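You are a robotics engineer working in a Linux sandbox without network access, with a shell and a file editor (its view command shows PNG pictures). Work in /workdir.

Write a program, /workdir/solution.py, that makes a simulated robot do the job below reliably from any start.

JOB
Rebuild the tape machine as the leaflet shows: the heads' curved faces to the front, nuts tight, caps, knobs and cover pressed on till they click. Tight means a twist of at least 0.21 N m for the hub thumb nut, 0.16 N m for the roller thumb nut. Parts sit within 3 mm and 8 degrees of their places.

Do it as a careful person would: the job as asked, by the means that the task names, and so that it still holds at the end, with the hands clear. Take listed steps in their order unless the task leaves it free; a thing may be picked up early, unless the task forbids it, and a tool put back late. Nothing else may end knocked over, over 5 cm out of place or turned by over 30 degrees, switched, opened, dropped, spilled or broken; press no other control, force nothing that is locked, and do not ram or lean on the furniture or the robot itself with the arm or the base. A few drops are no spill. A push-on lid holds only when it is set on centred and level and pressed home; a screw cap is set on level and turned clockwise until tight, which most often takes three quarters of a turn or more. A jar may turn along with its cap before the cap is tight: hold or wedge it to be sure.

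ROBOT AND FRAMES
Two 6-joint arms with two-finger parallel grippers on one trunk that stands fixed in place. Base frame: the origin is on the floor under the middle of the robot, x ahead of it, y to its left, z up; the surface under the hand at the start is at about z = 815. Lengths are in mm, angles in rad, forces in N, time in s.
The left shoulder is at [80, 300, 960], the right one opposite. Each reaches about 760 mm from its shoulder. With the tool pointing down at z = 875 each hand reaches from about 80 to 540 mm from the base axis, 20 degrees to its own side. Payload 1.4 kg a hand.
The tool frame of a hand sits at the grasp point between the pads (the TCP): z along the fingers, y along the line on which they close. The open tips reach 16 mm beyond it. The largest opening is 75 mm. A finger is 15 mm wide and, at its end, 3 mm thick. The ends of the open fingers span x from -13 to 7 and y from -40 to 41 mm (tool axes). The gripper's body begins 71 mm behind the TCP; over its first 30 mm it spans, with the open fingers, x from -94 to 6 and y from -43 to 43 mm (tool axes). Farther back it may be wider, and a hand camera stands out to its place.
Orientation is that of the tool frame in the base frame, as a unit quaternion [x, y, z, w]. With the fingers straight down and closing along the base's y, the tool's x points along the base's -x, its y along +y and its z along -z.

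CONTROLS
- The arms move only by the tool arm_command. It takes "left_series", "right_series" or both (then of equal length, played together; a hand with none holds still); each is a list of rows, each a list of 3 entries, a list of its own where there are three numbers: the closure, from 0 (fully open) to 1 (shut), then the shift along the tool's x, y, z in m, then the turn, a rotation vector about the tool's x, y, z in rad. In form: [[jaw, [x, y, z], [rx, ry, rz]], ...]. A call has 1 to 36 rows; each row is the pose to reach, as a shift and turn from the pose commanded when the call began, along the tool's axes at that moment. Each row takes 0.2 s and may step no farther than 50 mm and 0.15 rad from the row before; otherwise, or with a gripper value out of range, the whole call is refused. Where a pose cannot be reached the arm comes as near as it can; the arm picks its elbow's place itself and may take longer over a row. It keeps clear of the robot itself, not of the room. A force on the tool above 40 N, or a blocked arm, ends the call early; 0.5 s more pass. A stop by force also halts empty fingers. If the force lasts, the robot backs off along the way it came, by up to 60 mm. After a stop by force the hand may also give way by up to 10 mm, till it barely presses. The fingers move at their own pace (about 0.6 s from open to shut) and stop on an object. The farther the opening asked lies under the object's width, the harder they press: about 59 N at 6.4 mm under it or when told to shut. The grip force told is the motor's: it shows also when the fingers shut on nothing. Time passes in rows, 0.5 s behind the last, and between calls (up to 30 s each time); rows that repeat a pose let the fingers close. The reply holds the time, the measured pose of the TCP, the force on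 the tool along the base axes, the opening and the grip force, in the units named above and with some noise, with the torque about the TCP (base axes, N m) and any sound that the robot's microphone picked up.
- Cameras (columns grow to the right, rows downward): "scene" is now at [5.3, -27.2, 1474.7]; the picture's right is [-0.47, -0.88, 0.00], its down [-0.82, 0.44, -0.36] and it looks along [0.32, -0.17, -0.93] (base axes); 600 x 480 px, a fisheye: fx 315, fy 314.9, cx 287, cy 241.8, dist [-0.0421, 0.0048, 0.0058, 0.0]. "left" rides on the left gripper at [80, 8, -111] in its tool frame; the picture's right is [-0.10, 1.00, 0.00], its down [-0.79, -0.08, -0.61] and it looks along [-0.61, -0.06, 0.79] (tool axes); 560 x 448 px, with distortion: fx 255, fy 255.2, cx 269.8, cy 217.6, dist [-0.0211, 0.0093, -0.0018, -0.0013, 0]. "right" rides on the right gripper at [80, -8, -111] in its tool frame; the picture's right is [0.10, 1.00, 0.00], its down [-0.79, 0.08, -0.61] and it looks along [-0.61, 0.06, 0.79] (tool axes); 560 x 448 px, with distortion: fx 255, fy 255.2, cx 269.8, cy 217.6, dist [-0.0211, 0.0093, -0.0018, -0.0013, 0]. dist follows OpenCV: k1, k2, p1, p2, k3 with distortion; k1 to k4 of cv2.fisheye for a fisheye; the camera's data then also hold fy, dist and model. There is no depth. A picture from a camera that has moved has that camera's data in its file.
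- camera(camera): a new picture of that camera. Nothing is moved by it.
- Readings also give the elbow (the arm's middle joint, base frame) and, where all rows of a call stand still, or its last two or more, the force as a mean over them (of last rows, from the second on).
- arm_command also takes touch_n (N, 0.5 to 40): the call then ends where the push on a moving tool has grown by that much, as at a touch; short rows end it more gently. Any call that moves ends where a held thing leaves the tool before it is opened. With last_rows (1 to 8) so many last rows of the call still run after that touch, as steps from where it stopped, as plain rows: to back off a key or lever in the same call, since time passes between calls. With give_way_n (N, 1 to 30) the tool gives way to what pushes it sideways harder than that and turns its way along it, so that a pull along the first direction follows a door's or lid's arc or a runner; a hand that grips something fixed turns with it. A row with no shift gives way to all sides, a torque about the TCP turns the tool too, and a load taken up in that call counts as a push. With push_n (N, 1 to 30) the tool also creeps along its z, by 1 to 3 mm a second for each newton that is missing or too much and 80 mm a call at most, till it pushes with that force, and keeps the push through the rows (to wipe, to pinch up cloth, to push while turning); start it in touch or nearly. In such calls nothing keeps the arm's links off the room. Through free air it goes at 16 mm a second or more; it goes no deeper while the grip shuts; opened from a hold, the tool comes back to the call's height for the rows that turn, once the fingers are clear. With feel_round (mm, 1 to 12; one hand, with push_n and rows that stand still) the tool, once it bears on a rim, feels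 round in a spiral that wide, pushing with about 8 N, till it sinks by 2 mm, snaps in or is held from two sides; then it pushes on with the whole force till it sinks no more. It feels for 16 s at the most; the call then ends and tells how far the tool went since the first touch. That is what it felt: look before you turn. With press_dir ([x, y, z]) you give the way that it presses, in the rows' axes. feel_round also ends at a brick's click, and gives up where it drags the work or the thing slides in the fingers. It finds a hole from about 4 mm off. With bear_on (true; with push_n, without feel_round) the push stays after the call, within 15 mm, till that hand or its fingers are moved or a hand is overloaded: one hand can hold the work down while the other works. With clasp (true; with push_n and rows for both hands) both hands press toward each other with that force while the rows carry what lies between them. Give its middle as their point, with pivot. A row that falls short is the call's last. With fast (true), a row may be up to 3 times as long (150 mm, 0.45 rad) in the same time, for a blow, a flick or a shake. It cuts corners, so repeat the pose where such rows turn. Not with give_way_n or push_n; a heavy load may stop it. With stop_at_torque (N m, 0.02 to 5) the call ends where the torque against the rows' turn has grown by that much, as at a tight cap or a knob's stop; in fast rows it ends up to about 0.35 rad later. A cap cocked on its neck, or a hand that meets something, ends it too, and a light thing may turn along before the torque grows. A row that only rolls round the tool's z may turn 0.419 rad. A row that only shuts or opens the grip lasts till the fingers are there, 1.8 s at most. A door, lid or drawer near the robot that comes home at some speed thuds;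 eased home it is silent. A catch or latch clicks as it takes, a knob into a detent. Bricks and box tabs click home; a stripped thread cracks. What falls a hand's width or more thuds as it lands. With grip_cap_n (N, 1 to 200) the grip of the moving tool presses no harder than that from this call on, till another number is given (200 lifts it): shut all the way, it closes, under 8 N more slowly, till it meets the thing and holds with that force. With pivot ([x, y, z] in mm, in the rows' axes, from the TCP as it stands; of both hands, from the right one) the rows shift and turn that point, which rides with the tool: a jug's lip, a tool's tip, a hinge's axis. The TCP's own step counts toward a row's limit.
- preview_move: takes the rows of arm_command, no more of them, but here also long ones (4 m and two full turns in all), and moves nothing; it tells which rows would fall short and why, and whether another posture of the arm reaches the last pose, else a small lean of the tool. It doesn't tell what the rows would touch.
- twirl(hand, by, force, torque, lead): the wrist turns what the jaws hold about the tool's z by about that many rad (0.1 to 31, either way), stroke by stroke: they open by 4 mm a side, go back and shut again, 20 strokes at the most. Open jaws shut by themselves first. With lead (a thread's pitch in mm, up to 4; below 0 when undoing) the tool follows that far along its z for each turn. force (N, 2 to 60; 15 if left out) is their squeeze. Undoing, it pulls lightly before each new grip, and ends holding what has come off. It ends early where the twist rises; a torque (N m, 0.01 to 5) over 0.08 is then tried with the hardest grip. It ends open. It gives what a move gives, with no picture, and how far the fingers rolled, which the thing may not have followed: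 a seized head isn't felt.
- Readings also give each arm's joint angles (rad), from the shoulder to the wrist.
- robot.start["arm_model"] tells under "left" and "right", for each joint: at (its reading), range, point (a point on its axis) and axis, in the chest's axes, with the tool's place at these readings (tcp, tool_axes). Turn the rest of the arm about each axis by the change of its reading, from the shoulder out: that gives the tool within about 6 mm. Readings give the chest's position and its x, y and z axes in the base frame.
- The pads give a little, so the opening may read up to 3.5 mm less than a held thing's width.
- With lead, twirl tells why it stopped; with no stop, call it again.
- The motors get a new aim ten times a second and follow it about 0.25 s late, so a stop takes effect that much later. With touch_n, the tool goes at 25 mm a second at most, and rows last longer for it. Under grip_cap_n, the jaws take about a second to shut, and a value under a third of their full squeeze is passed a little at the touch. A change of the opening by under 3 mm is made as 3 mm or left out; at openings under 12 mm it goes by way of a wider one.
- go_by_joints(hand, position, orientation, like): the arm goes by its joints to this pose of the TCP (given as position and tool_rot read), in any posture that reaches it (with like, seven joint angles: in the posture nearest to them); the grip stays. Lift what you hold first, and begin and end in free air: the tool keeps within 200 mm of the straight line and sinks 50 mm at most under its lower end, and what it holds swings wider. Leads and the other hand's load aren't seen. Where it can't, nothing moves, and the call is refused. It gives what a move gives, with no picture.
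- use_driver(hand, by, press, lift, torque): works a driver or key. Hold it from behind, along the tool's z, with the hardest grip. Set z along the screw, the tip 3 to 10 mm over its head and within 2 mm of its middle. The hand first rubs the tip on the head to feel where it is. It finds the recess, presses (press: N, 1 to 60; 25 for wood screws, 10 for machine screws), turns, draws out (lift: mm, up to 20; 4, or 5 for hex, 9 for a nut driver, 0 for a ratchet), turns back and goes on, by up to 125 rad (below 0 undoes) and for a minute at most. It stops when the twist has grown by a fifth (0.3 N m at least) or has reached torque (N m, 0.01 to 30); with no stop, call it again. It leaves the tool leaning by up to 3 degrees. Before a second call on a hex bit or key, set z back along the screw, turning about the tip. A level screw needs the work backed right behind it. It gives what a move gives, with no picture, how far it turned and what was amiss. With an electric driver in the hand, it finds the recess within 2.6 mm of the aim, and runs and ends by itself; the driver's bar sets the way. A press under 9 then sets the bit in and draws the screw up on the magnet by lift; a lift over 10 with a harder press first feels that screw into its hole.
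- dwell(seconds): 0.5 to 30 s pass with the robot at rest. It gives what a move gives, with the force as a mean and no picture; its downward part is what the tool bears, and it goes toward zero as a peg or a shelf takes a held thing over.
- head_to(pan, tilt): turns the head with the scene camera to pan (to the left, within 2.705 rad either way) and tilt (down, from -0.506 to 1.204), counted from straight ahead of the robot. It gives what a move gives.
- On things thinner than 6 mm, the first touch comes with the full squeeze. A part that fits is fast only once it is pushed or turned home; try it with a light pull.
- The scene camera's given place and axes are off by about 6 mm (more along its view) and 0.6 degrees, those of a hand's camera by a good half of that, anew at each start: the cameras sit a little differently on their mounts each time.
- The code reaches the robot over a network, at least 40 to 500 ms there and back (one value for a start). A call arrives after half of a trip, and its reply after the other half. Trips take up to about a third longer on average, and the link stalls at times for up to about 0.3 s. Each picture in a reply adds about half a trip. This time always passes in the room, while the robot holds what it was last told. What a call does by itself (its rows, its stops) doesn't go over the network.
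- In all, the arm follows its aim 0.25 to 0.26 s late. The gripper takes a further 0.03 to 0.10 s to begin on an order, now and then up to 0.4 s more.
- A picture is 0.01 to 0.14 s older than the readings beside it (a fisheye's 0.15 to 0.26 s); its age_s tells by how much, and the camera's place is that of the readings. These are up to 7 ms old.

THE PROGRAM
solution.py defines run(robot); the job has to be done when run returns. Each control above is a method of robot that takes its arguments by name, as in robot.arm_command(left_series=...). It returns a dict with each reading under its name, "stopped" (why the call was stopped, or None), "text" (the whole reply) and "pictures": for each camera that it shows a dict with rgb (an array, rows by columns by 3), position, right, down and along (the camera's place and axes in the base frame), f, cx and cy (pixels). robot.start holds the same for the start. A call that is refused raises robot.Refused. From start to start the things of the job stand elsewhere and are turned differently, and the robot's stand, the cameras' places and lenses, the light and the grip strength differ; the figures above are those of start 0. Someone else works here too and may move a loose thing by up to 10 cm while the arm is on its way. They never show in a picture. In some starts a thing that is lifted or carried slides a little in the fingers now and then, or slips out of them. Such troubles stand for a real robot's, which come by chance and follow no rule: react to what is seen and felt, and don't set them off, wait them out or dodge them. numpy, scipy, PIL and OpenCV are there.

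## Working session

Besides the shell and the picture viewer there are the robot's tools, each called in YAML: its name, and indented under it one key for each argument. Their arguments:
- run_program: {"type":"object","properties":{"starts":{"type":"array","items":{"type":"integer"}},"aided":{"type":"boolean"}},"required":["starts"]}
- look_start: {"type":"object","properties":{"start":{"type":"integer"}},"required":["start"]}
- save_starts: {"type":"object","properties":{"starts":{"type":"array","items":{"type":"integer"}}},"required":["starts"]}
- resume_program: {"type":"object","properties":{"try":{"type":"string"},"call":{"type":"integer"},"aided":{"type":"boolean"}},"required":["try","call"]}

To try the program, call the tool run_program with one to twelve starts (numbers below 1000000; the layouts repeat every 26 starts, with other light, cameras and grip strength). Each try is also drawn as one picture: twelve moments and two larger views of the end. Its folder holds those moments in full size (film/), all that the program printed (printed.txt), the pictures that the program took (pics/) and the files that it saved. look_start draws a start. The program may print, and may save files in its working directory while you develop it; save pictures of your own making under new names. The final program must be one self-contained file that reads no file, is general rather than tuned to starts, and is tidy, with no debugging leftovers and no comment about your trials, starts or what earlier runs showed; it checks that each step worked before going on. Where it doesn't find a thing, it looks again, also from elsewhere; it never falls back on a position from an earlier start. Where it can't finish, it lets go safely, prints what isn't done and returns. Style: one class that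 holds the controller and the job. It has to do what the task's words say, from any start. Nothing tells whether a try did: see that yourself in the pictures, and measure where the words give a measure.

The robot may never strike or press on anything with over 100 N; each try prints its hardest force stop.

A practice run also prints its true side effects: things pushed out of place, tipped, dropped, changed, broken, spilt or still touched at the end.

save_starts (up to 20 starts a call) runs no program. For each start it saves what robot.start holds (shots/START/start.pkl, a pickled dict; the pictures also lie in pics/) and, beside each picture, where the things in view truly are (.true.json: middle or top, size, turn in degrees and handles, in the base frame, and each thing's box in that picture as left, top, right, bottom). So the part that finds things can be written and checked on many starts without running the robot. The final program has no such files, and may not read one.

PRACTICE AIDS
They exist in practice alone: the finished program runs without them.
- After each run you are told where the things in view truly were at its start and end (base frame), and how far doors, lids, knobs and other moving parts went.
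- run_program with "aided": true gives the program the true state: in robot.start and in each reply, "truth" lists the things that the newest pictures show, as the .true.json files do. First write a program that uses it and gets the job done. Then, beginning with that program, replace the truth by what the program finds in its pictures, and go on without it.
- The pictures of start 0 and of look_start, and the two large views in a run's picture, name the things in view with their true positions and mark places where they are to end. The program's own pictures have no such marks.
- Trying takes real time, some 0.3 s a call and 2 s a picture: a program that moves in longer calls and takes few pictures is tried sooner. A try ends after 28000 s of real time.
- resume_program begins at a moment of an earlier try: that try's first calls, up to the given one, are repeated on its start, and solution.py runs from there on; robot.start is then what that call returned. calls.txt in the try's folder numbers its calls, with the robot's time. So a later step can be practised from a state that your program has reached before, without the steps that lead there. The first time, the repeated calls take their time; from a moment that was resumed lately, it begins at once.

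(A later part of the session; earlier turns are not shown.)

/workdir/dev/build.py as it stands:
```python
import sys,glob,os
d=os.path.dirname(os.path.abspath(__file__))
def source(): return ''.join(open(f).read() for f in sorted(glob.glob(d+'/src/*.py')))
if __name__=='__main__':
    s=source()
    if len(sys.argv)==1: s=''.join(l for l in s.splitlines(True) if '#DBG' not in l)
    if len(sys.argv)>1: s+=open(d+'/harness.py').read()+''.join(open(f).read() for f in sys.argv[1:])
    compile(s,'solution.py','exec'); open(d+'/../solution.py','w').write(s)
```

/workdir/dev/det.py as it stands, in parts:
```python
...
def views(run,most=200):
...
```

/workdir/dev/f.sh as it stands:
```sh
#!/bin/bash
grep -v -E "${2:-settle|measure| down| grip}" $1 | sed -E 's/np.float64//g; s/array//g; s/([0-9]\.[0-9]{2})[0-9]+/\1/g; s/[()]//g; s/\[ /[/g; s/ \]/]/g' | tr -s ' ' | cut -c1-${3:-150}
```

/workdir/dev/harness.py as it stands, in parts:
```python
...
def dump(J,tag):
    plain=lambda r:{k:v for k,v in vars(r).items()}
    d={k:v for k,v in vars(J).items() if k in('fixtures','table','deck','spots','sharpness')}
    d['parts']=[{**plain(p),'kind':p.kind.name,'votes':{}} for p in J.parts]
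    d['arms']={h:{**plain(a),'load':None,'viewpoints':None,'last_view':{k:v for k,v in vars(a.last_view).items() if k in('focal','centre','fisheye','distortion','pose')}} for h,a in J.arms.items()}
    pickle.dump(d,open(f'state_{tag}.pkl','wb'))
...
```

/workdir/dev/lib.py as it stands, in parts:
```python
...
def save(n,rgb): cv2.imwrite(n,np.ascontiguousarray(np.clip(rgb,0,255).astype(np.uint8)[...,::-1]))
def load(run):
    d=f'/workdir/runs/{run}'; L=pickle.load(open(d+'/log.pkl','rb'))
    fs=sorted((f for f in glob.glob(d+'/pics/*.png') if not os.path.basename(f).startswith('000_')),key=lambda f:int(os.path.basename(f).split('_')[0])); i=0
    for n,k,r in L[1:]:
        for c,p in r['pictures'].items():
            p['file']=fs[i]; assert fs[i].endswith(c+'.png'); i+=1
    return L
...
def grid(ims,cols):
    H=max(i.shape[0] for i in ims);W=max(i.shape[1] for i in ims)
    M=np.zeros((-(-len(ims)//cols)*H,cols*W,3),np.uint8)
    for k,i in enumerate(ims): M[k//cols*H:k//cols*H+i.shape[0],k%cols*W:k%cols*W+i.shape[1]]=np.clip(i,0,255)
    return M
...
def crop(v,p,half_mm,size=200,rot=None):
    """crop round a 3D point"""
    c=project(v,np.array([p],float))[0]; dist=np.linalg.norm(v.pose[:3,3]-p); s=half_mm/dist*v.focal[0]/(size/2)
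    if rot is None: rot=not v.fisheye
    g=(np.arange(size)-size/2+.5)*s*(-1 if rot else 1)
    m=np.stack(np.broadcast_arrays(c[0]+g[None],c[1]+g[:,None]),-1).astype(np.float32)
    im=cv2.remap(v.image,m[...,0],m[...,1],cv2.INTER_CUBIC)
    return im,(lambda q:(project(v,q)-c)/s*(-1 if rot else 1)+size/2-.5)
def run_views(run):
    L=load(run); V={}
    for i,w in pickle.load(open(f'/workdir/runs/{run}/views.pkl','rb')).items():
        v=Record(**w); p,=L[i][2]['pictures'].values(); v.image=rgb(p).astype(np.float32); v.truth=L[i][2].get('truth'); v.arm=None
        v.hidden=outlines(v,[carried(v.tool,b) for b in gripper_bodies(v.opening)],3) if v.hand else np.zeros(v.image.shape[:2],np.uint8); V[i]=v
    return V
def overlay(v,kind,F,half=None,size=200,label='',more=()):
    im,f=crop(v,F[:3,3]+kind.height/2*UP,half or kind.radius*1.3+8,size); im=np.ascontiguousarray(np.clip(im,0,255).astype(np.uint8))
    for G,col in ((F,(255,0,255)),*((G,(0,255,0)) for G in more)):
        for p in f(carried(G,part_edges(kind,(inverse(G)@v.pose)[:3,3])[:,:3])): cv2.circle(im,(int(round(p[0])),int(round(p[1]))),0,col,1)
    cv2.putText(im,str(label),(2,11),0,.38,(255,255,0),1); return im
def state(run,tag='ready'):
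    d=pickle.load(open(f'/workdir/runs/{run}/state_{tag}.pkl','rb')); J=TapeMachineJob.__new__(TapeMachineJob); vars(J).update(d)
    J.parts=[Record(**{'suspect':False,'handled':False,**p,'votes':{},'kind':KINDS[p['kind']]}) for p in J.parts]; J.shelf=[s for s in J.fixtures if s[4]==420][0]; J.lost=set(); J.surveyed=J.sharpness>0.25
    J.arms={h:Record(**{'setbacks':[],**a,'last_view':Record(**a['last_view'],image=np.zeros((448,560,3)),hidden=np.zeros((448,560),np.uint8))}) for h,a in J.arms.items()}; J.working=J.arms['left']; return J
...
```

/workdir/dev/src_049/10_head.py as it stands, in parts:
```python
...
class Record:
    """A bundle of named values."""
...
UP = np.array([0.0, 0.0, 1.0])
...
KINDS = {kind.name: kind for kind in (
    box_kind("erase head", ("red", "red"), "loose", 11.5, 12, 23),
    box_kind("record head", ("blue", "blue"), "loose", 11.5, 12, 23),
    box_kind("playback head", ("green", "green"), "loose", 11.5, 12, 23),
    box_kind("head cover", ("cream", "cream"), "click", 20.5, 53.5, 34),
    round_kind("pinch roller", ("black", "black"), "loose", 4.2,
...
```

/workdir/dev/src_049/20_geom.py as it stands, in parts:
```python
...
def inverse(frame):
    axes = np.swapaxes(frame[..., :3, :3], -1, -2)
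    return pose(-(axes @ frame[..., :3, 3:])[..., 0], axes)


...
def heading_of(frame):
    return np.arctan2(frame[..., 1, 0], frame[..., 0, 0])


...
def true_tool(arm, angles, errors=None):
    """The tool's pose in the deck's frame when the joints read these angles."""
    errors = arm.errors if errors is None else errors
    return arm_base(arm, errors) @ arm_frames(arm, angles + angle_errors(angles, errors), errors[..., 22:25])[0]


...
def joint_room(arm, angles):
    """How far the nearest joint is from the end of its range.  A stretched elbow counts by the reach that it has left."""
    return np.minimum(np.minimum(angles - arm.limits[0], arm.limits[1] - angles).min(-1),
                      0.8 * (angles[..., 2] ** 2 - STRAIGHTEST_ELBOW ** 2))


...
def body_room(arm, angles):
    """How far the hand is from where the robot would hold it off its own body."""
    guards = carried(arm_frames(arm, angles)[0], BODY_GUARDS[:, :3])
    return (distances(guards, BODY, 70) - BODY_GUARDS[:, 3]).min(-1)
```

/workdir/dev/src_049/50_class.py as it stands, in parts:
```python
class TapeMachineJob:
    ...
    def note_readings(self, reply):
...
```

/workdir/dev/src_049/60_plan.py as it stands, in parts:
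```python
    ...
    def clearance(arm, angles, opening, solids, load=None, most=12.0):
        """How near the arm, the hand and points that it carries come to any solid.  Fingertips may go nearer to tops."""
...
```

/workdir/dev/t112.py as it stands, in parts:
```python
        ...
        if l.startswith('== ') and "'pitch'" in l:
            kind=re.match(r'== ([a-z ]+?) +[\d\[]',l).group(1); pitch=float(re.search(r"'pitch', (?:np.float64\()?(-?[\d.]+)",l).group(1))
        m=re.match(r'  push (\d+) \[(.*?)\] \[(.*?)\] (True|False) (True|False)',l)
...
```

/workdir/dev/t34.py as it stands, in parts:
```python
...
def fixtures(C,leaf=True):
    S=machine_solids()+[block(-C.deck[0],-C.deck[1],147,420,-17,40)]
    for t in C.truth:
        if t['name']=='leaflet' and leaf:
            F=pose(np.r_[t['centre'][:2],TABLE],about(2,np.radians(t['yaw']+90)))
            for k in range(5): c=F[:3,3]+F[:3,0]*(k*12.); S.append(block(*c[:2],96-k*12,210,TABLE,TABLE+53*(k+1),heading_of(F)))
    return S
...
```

```bash
cd /workdir/dev; cat > t130.py <<'E'
from lib import *
import sys
run,h=sys.argv[1],sys.argv[4]
L=pickle.load(open(f'/workdir/runs/{run}/log.pkl','rb')); J=state(run); arm=J.arms[h]
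print(np.round(arm.limits,2), np.round(L[0][2]['arm_model'][h]['range'],2).tolist())
for i in range(int(sys.argv[2]),int(sys.argv[3])+1):
    n,k,r=L[i]
    if h+'_position' not in r: continue
    J.note_readings(r); a=arm.angles[None]
    T=true_tool(arm,a)
    print(i,a[0].round(2),'tool',T[0,:3,3].round(),'room',joint_room(arm,a).round(2),'body',body_room(arm,a).round(1),'deck',J.clearance(arm,a,arm.opening,J.fixtures[:1],most=40).round(1),'shelf',J.clearance(arm,a,arm.opening,[J.shelf],most=40).round(1),'all',J.clearance(arm,a,arm.opening,J.fixtures,most=40).round(1), r['text'].partition('out of reach')[2][:80])
E
python3 t130.py 050_start1016 199 206 right; python3 t130.py 050_start1015 34 45 right; ./f.sh ../runs/050_start1016/out.txt "xxxx" 150 | grep -B6 -A12 -m1 "passed its limit"
```

```text
[[-2.58 -1.54  0.25 -4.44 -1.54 -2.06]
 [ 3.02  2.06  2.81 -1.37  1.54  2.06]] [[-2.58, 3.02], [-1.54, 2.06], [0.0, 0.0], [0.03, 3.05], [-1.54, 1.54], [0.03, 3.11], [-2.06, 2.06]]
[[-2.58 -1.54  0.25 -4.44 -1.54 -2.06]
 [ 3.02  2.06  2.81 -1.37  1.54  2.06]] [[-2.58, 3.02], [-1.54, 2.06], [0.0, 0.0], [0.03, 3.05], [-1.54, 1.54], [0.03, 3.11], [-2.06, 2.06]]
== roller thumb nut 589.2 198 [-84. -265.] True 'right', 1.5, 1.5, 'pitch', 0.1, ''
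 measure 200 False [2.1 2.1 1.3] [0.2 -0.2 0.1] 48 51
 settle [0.65 7.44 -6.33]
 settle [1.66 -0.97 2.18]
 settle [-0.36 -1.25 0.66]
 settle [0.44 0.95 -0.71]
 TROUBLE 615.2 stopped in row 4 right hand: the force on the tool passed its limit at 40 N the readings are from after the stop; the commanded pose is
== roller thumb nut 616.8 207 [-81. -258.] True 'right', 0.2, 0.3, 'pitch', 0.2, ''
 measure 208 True [0.3 0.4 0.3] [-1.3 1.9 -0.] 45 46
 settle [0.19 -0.66 -6.3]
 settle [1.2 -1.03 1.36]
 measure 211 True [0.3 0.6 0.3] [0. 0. 0.] 0 0
 down [-1.33 3.45 1.66]
 grip 24.5 26.0 [0.71 0.22 0.85]
 held 214 True [1.9 -0.4 -1.2] [-0.1 0.4 0. -1.1] 58 64 
 peck [-2.3 5.54] [-2.88 5.06 10.46] 12.0 15.6
 peck [1. 0.5] [0.35 -0.37 6.85] 10.5 15.7
 IN roller thumb nut 2 sight [0.63 0.3 -0.72] across [-0.38 0.92] middle [0.91 0.43] landed [0.35 -0.37 6.85] top -1.54
 height 218 True 8.4 felt 8.4 [-0.1 -0.3] 0.0 59 64 askew [0.6 -0. 7.5] 59 64 Traceback (most recent call last):
  File "/workdir/dev/t130.py", line 9, in <module>
    J.note_readings(r); a=arm.angles[None]
    ~~~~~~~~~~~~~~~^^^
  File "src", line 1096, in note_readings
AttributeError: 'TapeMachineJob' object has no attribute 'clicked'
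Traceback (most recent call last):
  File "/workdir/dev/t130.py", line 9, in <module>
    J.note_readings(r); a=arm.angles[None]
    ~~~~~~~~~~~~~~~^^^
  File "src", line 1096, in note_readings
AttributeError: 'TapeMachineJob' object has no attribute 'clicked'
```

View /workdir/dev/m_a.png

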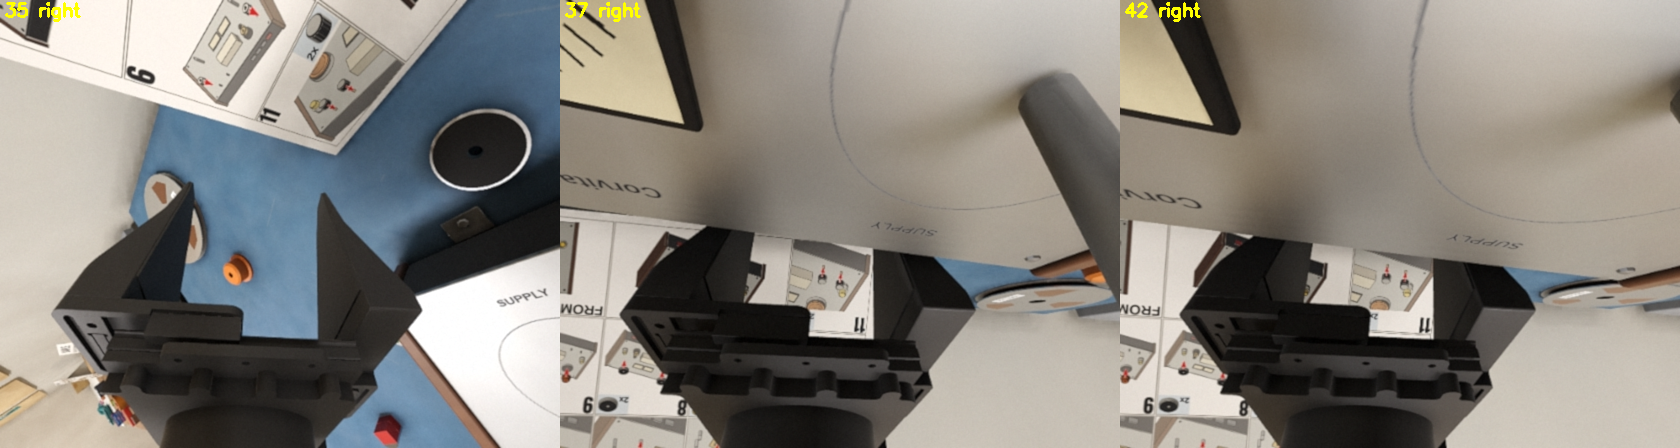

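View /workdir/dev/m_b.png

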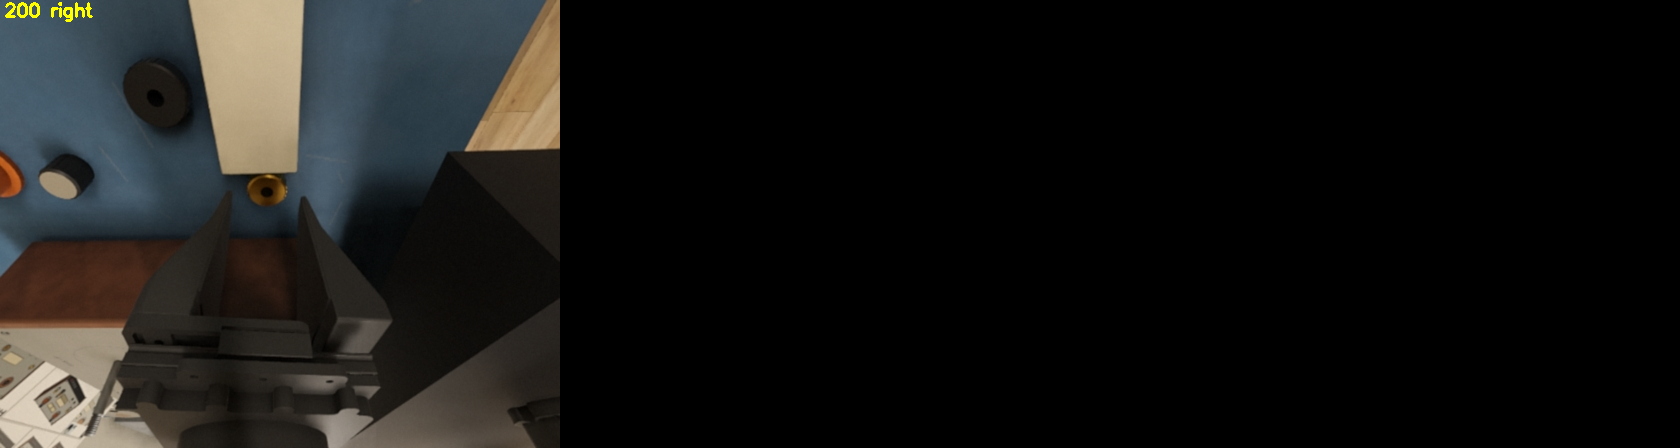

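```bash
cd /workdir/dev; sed -i 's/J=state(run); arm/J=state(run); J.clicked=False; arm/' t130.py; python3 t130.py 050_start1016 199 206 right; python3 t130.py 050_start1015 34 45 right; grep -n "HAND_BALLS\|FINGER_POINTS" -A3 src/40_models.py | head -70
```

```text
[[-2.58 -1.54  0.25 -4.44 -1.54 -2.06]
 [ 3.02  2.06  2.81 -1.37  1.54  2.06]] [[-2.58, 3.02], [-1.54, 2.06], [0.0, 0.0], [0.03, 3.05], [-1.54, 1.54], [0.03, 3.11], [-2.06, 2.06]]
199 [-0.36 -0.01  2.42 -2.45  0.07  1.79] tool [ -83. -269.  -24.] room [0.27] body [8.1] deck [7.1] shelf [7.1] all [7.1] 
201 [-0.33  0.02  2.45 -2.5   0.09  1.76] tool [ -84. -260.  -33.] room [0.3] body [7.3] deck [6.3] shelf [6.3] all [6.3] 
202 [-0.32  0.02  2.43 -2.49  0.08  1.75] tool [ -82. -260.  -31.] room [0.31] body [9.5] deck [8.5] shelf [8.5] all [8.5] 
203 [-0.33  0.01  2.43 -2.48  0.08  1.76] tool [ -82. -262.  -30.] room [0.3] body [8.7] deck [7.7] shelf [7.7] all [7.7] 
204 [-0.33  0.06  2.45 -2.55  0.08  1.75] tool [ -82. -262.  -41.] room [0.31] body [9.1] deck [6.8] shelf [8.1] all [6.8] 
205 [-0.33  0.06  2.45 -2.55  0.08  1.76] tool [ -82. -262.  -41.] room [0.3] body [9.1] deck [6.9] shelf [8.1] all [6.9] 
206 [-0.33  0.06  2.45 -2.55  0.08  1.76] tool [ -82. -262.  -41.] room [0.3] body [9.1] deck [6.9] shelf [8.1] all [6.9] 
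[[-2.58 -1.54  0.25 -4.44 -1.54 -2.06]
 [ 3.02  2.06  2.81 -1.37  1.54  2.06]] [[-2.58, 3.02], [-1.54, 2.06], [0.0, 0.0], [0.03, 3.05], [-1.54, 1.54], [0.03, 3.11], [-2.06, 2.06]]
34 [ 0.37  1.04  0.61 -2.42 -0.01  1.73] tool [229. 170.  71.] room [0.24] body [31.] deck [30.] shelf [30.] all [27.8] 
36 [ 0.21  1.24  0.37 -2.12 -0.05 -0.1 ] tool [169.  96. -20.] room [0.06] body [31.] deck [18.6] shelf [30.] all [12.5] 
38 [ 0.2   1.26  0.38 -2.12 -0.05 -0.1 ] tool [160.  90. -40.] room [0.07] body [31.] deck [5.2] shelf [30.] all [5.2] 
39 [ 0.21  1.24  0.39 -2.12 -0.05 -0.1 ] tool [165.  93. -26.] room [0.07] body [31.] deck [12.8] shelf [30.] all [12.8] 
40 [ 0.21  1.25  0.4  -2.14 -0.05 -0.1 ] tool [161.  91. -38.] room [0.08] body [31.] deck [6.6] shelf [30.] all [6.6] 
41 [ 0.21  1.26  0.4  -2.17 -0.05 -0.1 ] tool [169.  94. -40.] room [0.08] body [31.] deck [8.9] shelf [30.] all [8.9] 
43 [ 0.21  1.31  0.26 -2.14 -0.05 -0.11] tool [186.  99. -26.] room [0.] body [31.] deck [18.] shelf [30.] all [9.6] 
44 [ 0.21  1.33  0.28 -2.09 -0.04 -0.12] tool [166.  94. -48.] room [0.01] body [31.] deck [7.] shelf [30.] all [7.] 
45 [ 0.21  1.31  0.29 -2.1  -0.04 -0.12] tool [170.  95. -40.] room [0.02] body [31.] deck [12.5] shelf [30.] all [10.8] 
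232:FINGER_POINTS = finger_points()
233:HAND_BALLS = np.array([(x, y, z, 14) for x in np.linspace(-83, -6, 5) for y in np.linspace(-32, 32, 4) for z in (-76, -94)]
234-                      + [(-44, 0, z, 36) for z in (-125, -160, -195)]
235-                      + [(80, 0, -115, 20), (55, 0, -118, 14), (30, 0, -118, 14)], float)
236-
--
270:    return raised(tools, np.maximum(gaps - carried(tools, FINGER_POINTS[:, :3])[..., 2].min(-1), 0))
271-
272-
273-def rake_hold(pitch, point=(0, 35, 24)):
```

```bash
cd /workdir/dev; grep -c "top of" ../runs/*/out.txt | grep -v ":0"; grep -h "top of" ../runs/04[0-9]*/out.txt ../runs/03*/out.txt | sed "s/np.float64//g" | awk '{ if ($(NF-2)/($(NF-1)+0.01)>0.6) print }' | head -20; cat src/75_rake.py | sed -n 1,130p
```

```text
../runs/039_start185/out.txt:1
../runs/039_start186/out.txt:3
../runs/039_start189/out.txt:2
../runs/040_start182/out.txt:1
../runs/050_start1012/out.txt:25
  top of head cover 215 True [-41.   8.  34.] 81 103 38.22
  top of head cover 243 True [-40. -17.  33.] 83 85 48.63
  top of record head 144 True [-49.  -2.  28.] 99 127 23.11
  top of head cover 325 True [-37. -15.  33.] 78 80 45.63
  top of erase head 230 True [-41.  39.  28.] 92 109 46.59
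  top of head cover 370 True [-37.  38.  34.] 83 85 48.63

    # ------------------------------------------------------------------------------------------------- awkward parts
    # Some parts stand where no hand can grip them: far behind the deck, or in the gap before it.  They are pushed into
    # the open with the head cover, held by one end, before anything is fitted.

    def awkwardness(self, kind, places):
        """How far places on the table are from the open ground beside the deck, where a hand has room and reach.

        Behind the deck, a part gains nothing by going along it till it stands far enough out to pass the tabs.
        """
        x, y = places[:, 0], np.abs(places[:, 1])
        too_close = (x > DECK_HALF[0]) * np.maximum(146 + kind.radius - x, 0)
        penned = (too_close > 4) & (y < 145)
        return (np.maximum(DECK_HALF[1] + 75 - y * ~penned, 0) + 2 * np.maximum(self.reaches(places).min(0) - 630, 0)
                + np.maximum(220 - carried(self.deck, places)[:, 0], 0) + 6 * too_close * np.clip((DECK_HALF[1] + 20 - y) / 15, 0, 1))

    def by_shelf(self, part):
        return bool(distances(part.pose[None, :3, 3] * (1, 1, 0), [self.shelf])[0] < 15)

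    def rake_holds(self, narrow):
        """Each hand with each hold that it could have on the rake, and what a push is worth after getting that hold."""
        options = [(arm, inverse(arm.load.in_hand), 1.0) for arm in self.arms.values() if arm.load]
        holds_ = [rake_hold(pitch) for pitch in RAKE_PITCHES] + [rake_hold(-1.25, (0, 44, 27))] * narrow
        return options + [(arm, hold, 0.7 if arm.load else 0.6 if hold is holds_[0] else 0.45) for arm in self.arms.values() for hold in holds_]

    def best_push(self, part):
        """The straight push with the head cover that helps a part most, or None.

        Close by the robot's shelf there is little room: the cover is held by its corner, and may brush along the shelf.
        """
        kind, cover, best = part.kind, self.loose_parts(COVER)[0], Record(score=0.0, arm=None)
        solids = [solid for solid in self.solids(without=part) if solid not in part_solids(cover.kind, cover.pose)]
        narrow, (x, y) = self.by_shelf(part), part.pose[:2, 3]
        if x > DECK_HALF[0] and abs(y) < DECK_HALF[1]:
            part.pose = pose((max(DECK_HALF[0] + (kind.box or [kind.radius])[0] + 0.5 - x, 0), 0, 0)) @ part.pose
        solids[solids.index(self.shelf)] = np.subtract(self.shelf, (0, 0, 0, 4 * narrow, 0, 0, 0, 0))
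        stances, costs = rake_stances(kind)
        if narrow:
            stances, costs = map(np.concatenate, zip((stances, costs), rake_stances(kind, np.zeros(1), np.arange(-19, 20), -2.5)))
        lengths = np.arange(0, 301, 15.0)
        for turn in about(2, HEADINGS):
            way = turn[:, 0]
            places = part.pose[:3, 3] + np.outer(lengths, way)
            gaps = distances(places + 2 * UP, [solid for solid in solids if solid[7] > TABLE], 60) - (kind.box or [kind.radius])[0]
            free = (gaps > min(gaps[0], 6) - 1.5) & self.on_table(places, 25)
            gains = self.awkwardness(kind, places[:1]) - self.awkwardness(kind, places) - 0.2 * lengths
            gains = gains[:np.argmin(np.r_[True, free[1:], False])]
            moves = [(0, height * UP) for height in (0, 30, 60 + 20 * narrow)]
            moves += [(i, way * (lengths[i] + RAKE_LEAD)) for i in range(1, len(gains))]
            for arm, hold, worth in self.rake_holds(narrow):
                load = carried(inverse(hold), part_hull(COVER))
                starts = pose(places[0] - way * (kind.radius + RAKE_LEAD), turn) @ stances @ hold
                alive, least = np.flatnonzero(worth * gains.max() / (1 + 0.12 * costs) > best.score), np.full(len(starts), 7.0)
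                for i, move in moves:
                    angles = angles_for(arm, pose(move) @ starts[alive])
                    angles, alive = (a[joint_room(arm, angles) > 0.02] for a in (angles, alive))
                    if len(alive):
                        near = solids + part_solids(kind, part.pose) * (i == 0)
                        least[alive] = np.minimum(least[alive], self.clearance(arm, angles, RAKE_WIDTH, near, load, 7))
                        alive = alive[least[alive] > 1 - 3 * narrow]
                    if not len(alive):
                        break
                    scores = worth * (gains[i] - 8) / (1 + 0.12 * costs[alive] + 0.03 * (7 - least[alive]) ** 2)
                    if scores.max() > best.score:
                        j = alive[np.argmax(scores)]
                        best = Record(score=scores.max(), arm=arm, hold=hold, ready=worth == 1, way=way, length=min(lengths[i], 135),
                                      frame=starts[j] @ inverse(hold), gap=least[j], narrow=narrow, rise=80 if narrow else 30)
        return best if best.arm else None

    def rake_costs(self, arm, frames, solids, pitch=RAKE_PITCHES[0]):
        """What it costs a hand to take the cover, lying at each of some poses, by the one end and by the other."""
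        tools = (frames[:, None] @ pose(axes=about(2, [0, np.pi])) @ rake_hold(pitch)).reshape(-1, 4, 4)
        return self.rate(arm, tools, np.tile(35 * UP, (len(tools), 1)), RAKE_WIDTH + 14, solids).reshape(-1, 2)

    def take_rake(self, arm):
        """Make one move toward having the head cover in a hand, held by its end."""
        cover = self.loose_parts(COVER)[0]
        if cover.in_hand is not None:
            self.stow(self.holder(), raker=arm)
            return
        if cover.kind is not COVER or self.in_doubt(cover):
            self.advance(cover, pose(SEATS[COVER.name][0]))
            return
        costs = self.rake_costs(arm, cover.pose[None], self.solids(without=cover))[0]
        say('== rake',arm.hand,self.robot.t,len(self.robot.log),cover.pose[:3,3].round(),costs.min()) #DBG
        if costs.min() > 9 + 4 * cover.moves:
            self.set_aside(cover, raker=arm)
            return
        cover.pose = cover.pose @ pose(axes=about(2, np.pi * np.argmin(costs)))
        pick = Record(arm=arm, hold=rake_hold(RAKE_PITCHES[0]), out=35 * UP, width=RAKE_WIDTH, opening=RAKE_WIDTH + 14,
                      blind=False, shift=0, square=True)
        if self.approach(cover, pick):
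            self.pick_up(cover, pick)

    def sidestep(self, arm, start, misses):
        """After the rake has come down on top of something, it is let down a little aside, where there is most room."""
        starts = pose(3 * NEIGHBOURS[1:]) @ start
        angles = angles_for(arm, starts)
        gaps = self.clearance(arm, angles, RAKE_WIDTH, self.solids(), self.load_points(arm)) - 100 * (joint_room(arm, angles) < 0.005)
        return starts[np.argsort(-gaps)[(misses - 1) % 5]] if misses else start

    def lower_rake(self, arm, start, push):
        """Let the rake down, and return the tool's pose there, or None where it meets something on the way.

        In the narrows it is first laid lightly against the shelf, which then guides it past the deck.
        """
        if push.narrow:
            ahead = self.deck[0, :3]
            gap = distances(carried(start @ arm.load.in_hand, part_hull(COVER)), [self.shelf]).min()
            self.settle(arm, pose((8 - gap) * ahead + push.rise * UP) @ start, 1.5)
            self.shift(arm, pose((-5 - gap) * ahead + push.rise * UP) @ start, 6)
            say('  against',gap.round(1),(self.tool(arm)-start)[:3,3],arm.force) #DBG
            start = pose(ahead * ((self.tool(arm) - start)[:3, 3] @ ahead)) @ start
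        else:
            self.settle(arm, raised(start, push.rise), 1.5)
        for height in np.linspace(push.rise, 0, 1 + push.rise // 26)[1:]:
            self.shift(arm, raised(start, height), 10)
            say('  lowered',round(height),(raised(start,height)-self.tool(arm))[:3,3],arm.force) #DBG
            if self.distance_to(arm, raised(start, height)) > 12:
                return None
        if self.distance_to(arm, start) > 4:
            self.shift(arm, start, 10)
        return start if self.distance_to(arm, start) < 7 else None

    def push_part(self, part, push):
        """Let the rake down behind a part, push that along the table, and look where it has got to."""
        arm, cover, planned, off_shelf = push.arm, push.arm.load, part.pose, pose(10 * push.narrow * self.deck[0, :3])
        self.use(arm)
        self.travel(arm, off_shelf @ raised(push.frame @ push.hold, push.rise + 5))
        view = self.look(arm)
```

```bash
cd /workdir/dev; grep -h -E "top of| panel " ../runs/050_start1012/out.txt | sed "s/np.float64//g" | awk '{ if ($1=="panel") print "      ",$NF; else printf "%s %s %.2f\n",$3,$4,$(NF-2)/($(NF-1)+0.01) }' | tr '\n' ';'; echo; for r in 039_start185 039_start186 039_start189 040_start182; do grep -h -E "top of| panel " ../runs/$r/out.txt | sed "s/np.float64//g"; done; echo; grep -h " panel " ../runs/04[0-9]*/out.txt ../runs/03[3-9]*/out.txt ../runs/050_start10{13,17,19,21,25}/out.txt | sed "s/np.float64//g" | awk '{print $NF}' | sort -n | tr '\n' ' '
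```

```text
pinch roller 0.58;erase head 0.53;playback head 0.72;       0.67;pinch roller 0.58;erase head 0.74;       0.55;playback head 0.69;       0.69;pinch roller 0.63;       0.6;pinch roller 0.58;erase head 0.62;       0.69;pinch roller 0.58;erase head 0.75;       0.69;pinch roller 0.62;       0.62;pinch roller 0.57;erase head 0.67;       0.65;pinch roller 0.60;erase head 0.63;       0.63;pinch roller 0.82;       0.6;pinch roller 0.59;erase head 0.50;playback head 0.63;       0.73;pinch roller 0.64;       0.55;pinch roller 0.66;       0.57;pinch roller 0.59;erase head 0.55;playback head 0.66;       0.7;
  top of head cover 243 True [-40. -17.  33.] 83 85 48.63
  panel level knob [-40. -17.  33.] 0.99
  panel playback head [-28. -16.   0.] 0.47
  panel playback head [-30.  -4.   0.] 0.48
  top of erase head 142 True [-52.  30.  27.] 60 115 18.78
  top of record head 144 True [-49.  -2.  28.] 99 127 23.11
  panel playback head [-47. -11.  28.] 0.65
  panel playback head [-102.  -64.    0.] 0.93
  top of head cover 325 True [-37. -15.  33.] 78 80 45.63
  panel level knob [-37. -15.  33.] 0.98
  panel playback head [-31.  37.   0.] 0.43
  panel playback head [-13.  37.   0.] 0.34
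  panel playback head [-46. -37.   0.] 0.61
  panel playback head [-21.  28.   0.] 0.28
  panel playback head [-46. -26.   0.] 0.48
  panel playback head [-22.  39.   0.] 0.33
  top of erase head 230 True [-41.  39.  28.] 92 109 46.59
  panel playback head [-42.  40.  28.] 0.84
  panel level knob [-40. -84.   0.] 0.36
  top of head cover 370 True [-37.  38.  34.] 83 85 48.63
  panel level knob [-36.  38.  35.] 0.96
  top of head cover 215 True [-41.   8.  34.] 81 103 38.22
  panel level knob [-41.   8.  33.] 0.9

0.28 0.31 0.33 0.34 0.36 0.38 0.43 0.46 0.47 0.47 0.48 0.48 0.61 0.65 0.84 0.88 0.9 0.93 0.95 0.95 0.96 0.98 0.99 0.99 
```

```bash
cd /workdir/dev; ./f.sh ../runs/050_start1018/out.txt "settle" 150 | grep -m1 -A34 "== record head"; echo; ./f.sh ../runs/050_start1023/out.txt "settle" 150 | grep -m1 -A40 "== playback head"
```

```text
== record head 114.9 45 [-166. 277.] True 'left', 1.0, 1.4, 'pitch', -0.1, ''
 measure 46 True [0.8 0.5 0.5] [0.2 -0.4 -0.1] 92 111
 changed record head [-162. 276.]
== record head 121.2 47 [-162. 276.] True 'left', 0.1, 0.2, 'pitch', 0.0, ''
 measure 49 False [1.9 1.8 1.1] [-0.9 0.1 -0.1] 86 106
 changed record head [-166. 280.]
== record head 129.4 50 [-166. 280.] True 'left', 3.7, 4.0, 'pitch', -0.1, ''
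 measure 52 True [0.8 0.4 0.4] [0.3 0.2 -0.] 84 105
 changed record head [-162. 276.]
== record head 138.2 53 [-162. 276.] True 'left', 0.1, 0.2, 'pitch', 0.0, ''
 measure 55 False [1.7 1.7 1.] [-0.3 0.1 -0.6] 93 125
 changed record head [-166. 280.]
== record head 146.8 56 [-166. 280.] True 'left', 0.1, 4.6, 'pitch', 0.2, ''
 measure 57 False [0.9 0.6 0.6] [-0.2 0.8 0.2] 93 115
 measure 60 False [1.9 1.4 0.9] [-0.2 0.3 -0.1] 81 95
 down [-1.41 -0.39 -1.12]
 grip 23.2 24.0 [-0.43 0.32 -0.12]
 held 63 True [0.6 0.2 1.3] [-0.1 1.4 -0.2 0.] 78 95 
 peck [6 0] [2.85 -4.68 7.48] 9.0 8.3
 peck [1. 0.] [-0.99 0.09 7.69] 7.5 6.7
 peck [1. 0.] [0.86 -1.69 7.53] 7.6 8.8
 peck [1.25 0. ] [1.68 0.97 -0.23] 7.5 4.7
 IN record head 4 sight [0.7 -0.06 -0.72] across [-0. 1.] middle [0.99 -0.08] landed [1.68 0.97 -0.23] top -1.47
 home [0.04 0.17 1.06] [-2.8 1.2 5.5]
 height 70 True 0.6 felt 1.1 [0.3 0.3] -0.0 61 95 askew [-0.2 0.3 1.2] 63 95 T[2. 0. 0.] 0
== playback head 179.3 71 [-61. 254.] True 'left', 1.4, 5.8, 'pitch', 0.4, ''
 measure 72 True [0.2 0.3 0.2] [-1.1 -0.4 -0.] 95 115
 measure 75 True [0.5 0.3 0.2] [1.2 0.6 0.2] 78 95
 down [-2.76 -0.31 -3.49]
 grip 23.2 24.0 [1.53 -0.07 2.12]
 held 78 True [1.9 -0.3 -0.] [-0.3 1. 2.4 -0.8] 90 115 
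 peck [6 0] [8.23 -1.69 7.29] 9.0 7.0
 peck [1. 0.] [3.06 0.05 -0.48] 7.3 3.0
 IN playback head 2 sight [0.83 -0.06 -0.55] across [0. 1.] middle [1.09 -0.08] landed [3.06 0.05 -0.48] top -1.71
 home [0.1 -0.03 1.24] [-1.4 0.7 5.4]

== playback head 831.9 332 [-77. 238.] True 'left', 0.4, 2.4, 'pitch', 0.5, ''
 measure 333 False [1.4 1.4 1.] [0.3 -1.2 0.6] 72 123
 changed playback head [-73. 239.]
== playback head 836.6 334 [-73. 239.] False 'left', 0.4, 1.0, 'pitch', 0.5, ''
 measure 335 False [1.4 1.4 1.] [-0.6 -0.3 1.8] 96 141
 changed playback head [-78. 239.]
== playback head 851.3 336 [-78. 239.] True 'left', 0.4, 2.4, 'pitch', 0.5, ''
 measure 337 False [1. 0.4 0.2] [1. -3.7 0.1] 66 123
 changed playback head [-72. 240.]
== playback head 855.1 338 [-72. 240.] False 'left', 0.4, 1.0, 'pitch', 0.5, ''
 measure 339 False [1.4 1.3 1.] [0.1 -0.8 1.2] 92 121
 changed playback head [-78. 238.]
== playback head 868.3 340 [-78. 238.] True 'left', 0.4, 2.4, 'pitch', 0.5, ''
 measure 341 False [1.4 1.3 1.] [-0.7 -0.2 0.2] 118 145
 measure 345 False [1.5 1.4 1.] [-0.4 0.4 0.9] 84 112
 down [-4.8 -0.12 -5.59]
 grip 22.1 23.0 [-0.4 -0.53 0.48]
 held 349 True [1.5 0.5 -0.2] [0.3 0.7 -1.9 -0.6] 93 121 
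 peck [6 0] [4.76 -2.54 9.16] 9.0 6.3
 peck [0. -0.25] [0.04 -1.48 1.4] 9.2 2.9
 IN playback head 2 sight [-0.04 -0.86 -0.52] across [1. 0.] middle [-0.01 -0.17] landed [0.04 -1.48 1.4] top 0.16
 home [-0. -0.1 0.94] [0. 0.7 3.2]
 height 354 True 0.8 felt 0.9 [0.3 0.1] 0.0 67 74 askew [0.3 0. 0.7] 63 69 T[1. 0. 0.] 0
== pinch roller 897.9 355 [ 56. -458.] True 'right', 0.4, 1.4, 'pitch', 0.4, ''
 measure 358 False [1.3 1.8 1.6] [2.3 0.1 -1.6] 113 113
 measure 362 False [1.3 1.9 1.6] [0.2 0.8 0.5] 91 112
 down [0.02 1.17 -1.85]
 grip 34.9 36.0 [-0.27 0.15 0.65]
 held 365 True [1.2 -0.4 -0.6] [-0. -0.3 0. -0.6] 94 111 
 peck [-2.31 5.54] [-1.02 5.64 29.27] 32.0 5.8
 peck [1.5 0.75] [1.82 -0.02 29.12] 29.3 6.4
 peck [1.25 1.25] [1.32 0.62 29.1] 29.2 6.4
 peck [1.75 1.5] [2.41 2.77 19.16] 29.1 1.6
 IN pinch roller 4 sight [0.71 0.37 -0.59] across [-0.38 0.92] middle [1.41 0.73] landed [2.41 2.77 19.16] top -2.88
 home [0.17 0.3 19.48] [0.5 0.5 13.3]
 peck [-0.25 -0.75] [0.19 -0.36 19.87] 19.5 8.4
 peck [-1.25 0. ] [-0.33 0.09 19.88] 19.7 7.5
 peck [-1. -1.] [-0.24 -0.46 19.79] 19.9 5.7
 peck [1.25 0.75] [1.08 0.31 19.98] 19.8 6.9
 peck [-1. 1.25] [-0.1 0.52 19.81] 19.9 7.5
 peck [-1.75 0. ] [-0.13 0.05 19.89] 19.8 7.4
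```

```bash
cd /workdir/dev; cat > t131.py <<'E'
import glob,re,collections,sys
names="erase head|record head|playback head|head cover|pinch roller|capstan sleeve|roller thumb nut|guide roller|roller cap|reel table|hub adaptor|hub thumb nut|level knob"
rows=[]
for f in sorted(glob.glob('/workdir/runs/0[45]*/out.txt')):
    c=collections.Counter(); ch=collections.Counter()
    for l in open(f):
        m=re.match(f'== ({names})',l)
        if m: c[m.group(1)]+=1
        m=re.match(f'  changed ({names})',l)
        if m: ch[m.group(1)]+=1
    for k,v in c.items(): rows.append((v,ch[k],k,f.split('/')[-2]))
rows.sort(reverse=True)
for r in rows[:25]: print(r)
print(len({r[3] for r in rows}))
tot=collections.Counter()
for r in rows: tot[r[2]]+=r[1]
print(tot)
E
python3 t131.py
```

```text
(14, 5, 'roller thumb nut', '050_start1012')
(10, 3, 'level knob', '048_start334')
(8, 1, 'head cover', '042_start317')
(7, 6, 'record head', '044_start313')
(7, 4, 'erase head', '050_start1025')
(7, 0, 'reel table', '043_start313')
(6, 0, 'hub adaptor', '044_start313')
(5, 4, 'record head', '050_start1018')
(5, 4, 'record head', '040_start182')
(5, 4, 'playback head', '050_start1023')
(5, 3, 'playback head', '044_start317')
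(5, 2, 'playback head', '043_start313')
(5, 1, 'reel table', '050_start1017')
(5, 1, 'guide roller', '044_start315')
(5, 0, 'roller thumb nut', '049_start1002')
(5, 0, 'head cover', '044_start317')
(4, 3, 'erase head', '044_start317')
(4, 2, 'reel table', '050_start1015')
(4, 2, 'record head', '050_start1017')
(4, 2, 'guide roller', '049_start1003')
(4, 1, 'reel table', '049_start1001')
(4, 1, 'reel table', '044_start315')
(4, 1, 'reel table', '044_start313')
(4, 1, 'capstan sleeve', '050_start1017')
(4, 1, 'capstan sleeve', '050_start1013')
36
Counter({'record head': 22, 'playback head': 18, 'erase head': 13, 'reel table': 7, 'level knob': 6, 'roller thumb nut': 5, 'pinch roller': 5, 'capstan sleeve': 4, 'guide roller': 3, 'head cover': 2, 'hub adaptor': 1, 'hub thumb nut': 1, 'roller cap': 0})
```

```bash
cd /workdir/dev; cat > t132.py <<'E'
from lib import *
ims=[]
for run,name,ids in (('050_start1018','record head',(46,49,52,55,57)),('050_start1023','playback head',(333,335,337,339,341))):
    V=run_views(run); J=state(run); kind=KINDS[name]
    for i in ids:
        v=V[i]
        F=[F for n,F,s in v.parts if n==name][0]
        t=[x for x in v.truth if x['name']==name]
        print(i,F[:2,3].round(),np.degrees(heading_of(F)).round(), t and ((inverse(J.deck)@np.r_[t[0]['centre'],1])[:2].round(), round(t[0]['yaw']+90-np.degrees(heading_of(J.deck)))))
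        im=overlay(v,kind,F,size=300,label=i); raw=crop(v,F[:3,3]+kind.height/2*UP,kind.radius*1.3+8,300)[0]
        ims.append(np.vstack([im,raw]))
save('m.png',grid(ims,5))
E
python3 t132.py
```

```text
46 [-166.  277.] -17.0 (array([-172.,  276.]), -25)
49 [-162.  276.] 156.0 (array([-172.,  276.]), -25)
52 [-166.  280.] -23.0 (array([-172.,  276.]), -25)
55 [-162.  276.] 155.0 (array([-172.,  276.]), -25)
57 [-166.  280.] -27.0 (array([-172.,  276.]), -25)
333 [-77. 238.] 25.0 (array([-69., 235.]), 21)
335 [-73. 239.] -159.0 (array([-69., 235.]), 21)
337 [-78. 239.] 20.0 (array([-69., 235.]), 21)
339 [-72. 240.] -158.0 (array([-69., 235.]), 21)
341 [-78. 238.] 20.0 (array([-69., 235.]), 21)
```

View /workdir/dev/m.png

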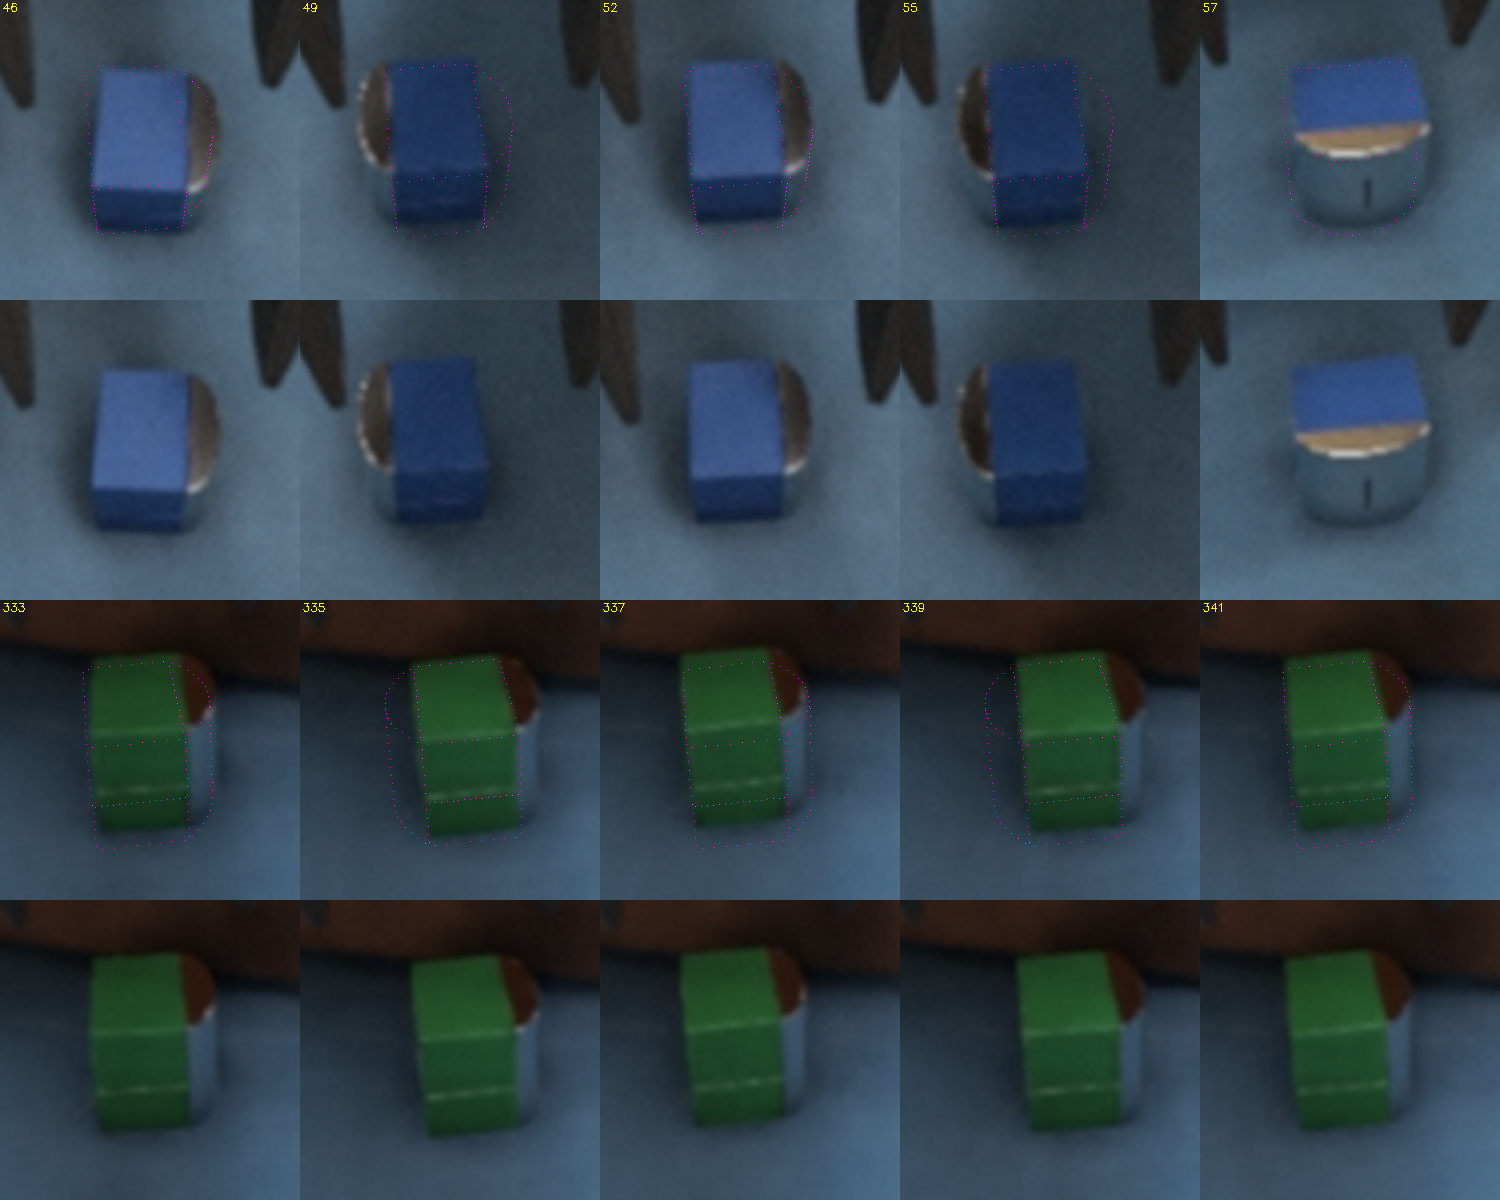

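```bash
cd /workdir/dev; export OMP_NUM_THREADS=1; cat > t133.py <<'E'
from lib import *
import re,sys
out=[]
for d in sorted(glob.glob('/workdir/runs/0[345]*/views.pkl'))[int(sys.argv[1])::2]:
    run=d.split('/')[-2]
    if run<'036': continue
    calls=[];name=None;first=False
    for l in open(f'/workdir/runs/{run}/out.txt'):
        m=re.match(r'== (erase head|record head|playback head)  ',l)
        if l.startswith('=='): name=m and m.group(1); first=True
        m=re.match(r'  measure (\d+)',l)
        if m and name and first: calls.append((int(m.group(1)),name)); first=False
    if not calls: continue
    try:
        L=load(run); W=pickle.load(open(d,'rb')); J0=state(run)
    except Exception as e: continue
    for i,name in calls:
        if i not in W: continue
        v=Record(**W[i]); p,=L[i][2]['pictures'].values(); v.truth=L[i][2].get('truth')
        t=[x for x in v.truth or [] if x['name']==name]
        if not t or t[0].get('tilt',0)>10 or not hasattr(v,'parts'): continue
        v.file=p['file']; v.run=run; v.name=name; v.call=i; v.true_yaw=np.radians(t[0]['yaw']+90)-heading_of(J0.deck); v.truth=None
        out.append(vars(v))
pickle.dump(out,open(f'heads{sys.argv[1]}.pkl','wb')); print(len(out))
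E
(python3 t133.py 0 & python3 t133.py 1; wait) 2>&1 | tail -5; sed -n 1,175p src/30_cam.py | grep -n "def fit_edges" -A75
```

```text
146
159
121:def fit_edges(view, edges_for, frame_for, spread, start=None, hidden=None, reaches=(8, 5, 3, 2)):
122-    """Fit parameters, expected at 0 with a covariance of spread, so that a body's edges lie on those in the picture.
123-
124-    frame_for gives the body's pose for parameters; edges_for gives its edges for the camera's place in its frame.
125-    """
126-    prior = np.linalg.inv(spread)
127-    values = np.zeros(len(prior)) if start is None else np.array(start, float)
128-    nudges = np.sqrt(np.diag(spread)) * 1e-3
129-    fit = Record(values=values, spread=spread, hits=0, seen=0, share=0.0, information=0 * prior)
130-    for reach in reaches:
131-        frame = frame_for(values)
132-        edges = edges_for((inverse(frame) @ view.pose)[:3, 3])
133-        edges = edges[in_sight(view, carried(frame, edges[:, :3]), hidden)]
134-        if len(edges) < 8:
135-            return fit
136-        spots, normals = edges_in_picture(view, edges, frame)
137-        offsets, strengths = seek_edges(view, edges, spots, normals, reach)
138-        found = spots + offsets[:, None] * normals
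139-        for _ in range(4):
140-            guesses = values + np.vstack([0 * nudges, np.diag(nudges)])
141-            misses = ((found - project(view, carried(frame_for(guesses), edges[:, :3]))) * normals).sum(-1)
142-            slopes = (misses[0] - misses[1:]) / nudges[:, None]
143-            weights = (strengths > 0.1) / (1 + (misses[0] / max(0.6, reach / 2 - 0.5)) ** 2) ** 2 / 0.6 ** 2
144-            information = (slopes * weights) @ slopes.T
145-            values = values + np.linalg.solve(information + prior, slopes @ (weights * misses[0]) - prior @ values)
146-    hits = int(((np.abs(misses[0]) < 1) & (strengths > 0.1)).sum())
147-    return Record(values=values, spread=np.linalg.inv(information + prior), hits=hits, seen=len(edges),
148-                  share=hits / len(edges), information=information)
149-
150-
151-def search_edges(view, edges, frame_for, spread):
152-    """A first guess for fit_edges when the body may be far from where it is expected."""
153-    edges = edges[(edges[:, 12] == 0) & in_sight(view, carried(frame_for(np.zeros(len(spread))), edges[:, :3]), 0 * view.hidden)]
154-    best = np.zeros((1, len(spread)))
155-    if len(edges) < 8:
156-        return best[0]
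157-    edges = edges[::1 + len(edges) // 200]
158-    normals = edges_in_picture(view, edges, frame_for(best[0]))[1]
159-    random = np.random.default_rng(0)
160-    for blur, scale, count, kept in ((4, 1.1, 4000, 30), (3, 0.4, 2500, 15), (2, 0.2, 1500, 5), (1.3, 0.08, 800, 1)):
161-        image = cv2.GaussianBlur(view.image, (0, 0), blur)
162-        gain = (view.hidden == 0)[..., None] * blur * 0.3 / (image.mean(2, keepdims=True) + 15)
163-        guesses = best[random.integers(len(best), size=count)]
164-        guesses = guesses + scale * random.normal(size=guesses.shape) @ np.linalg.cholesky(spread).T
165-        spots = project(view, carried(frame_for(guesses), edges[:, :3]))
166-        right, down = ((sample((cv2.Sobel(image, -1, *order) * gain).astype(np.float32), spots) * edges[:, 9:12]).sum(2)
167-                       for order in ((1, 0), (0, 1)))
168-        match = right * normals[:, 0] + down * normals[:, 1] - 1.5 * np.abs(right * normals[:, 1] - down * normals[:, 0])
169-        best = guesses[np.argsort(-np.clip(match, 0, 0.6).sum(1))[:kept]]
170-    return best[0]
171-
```

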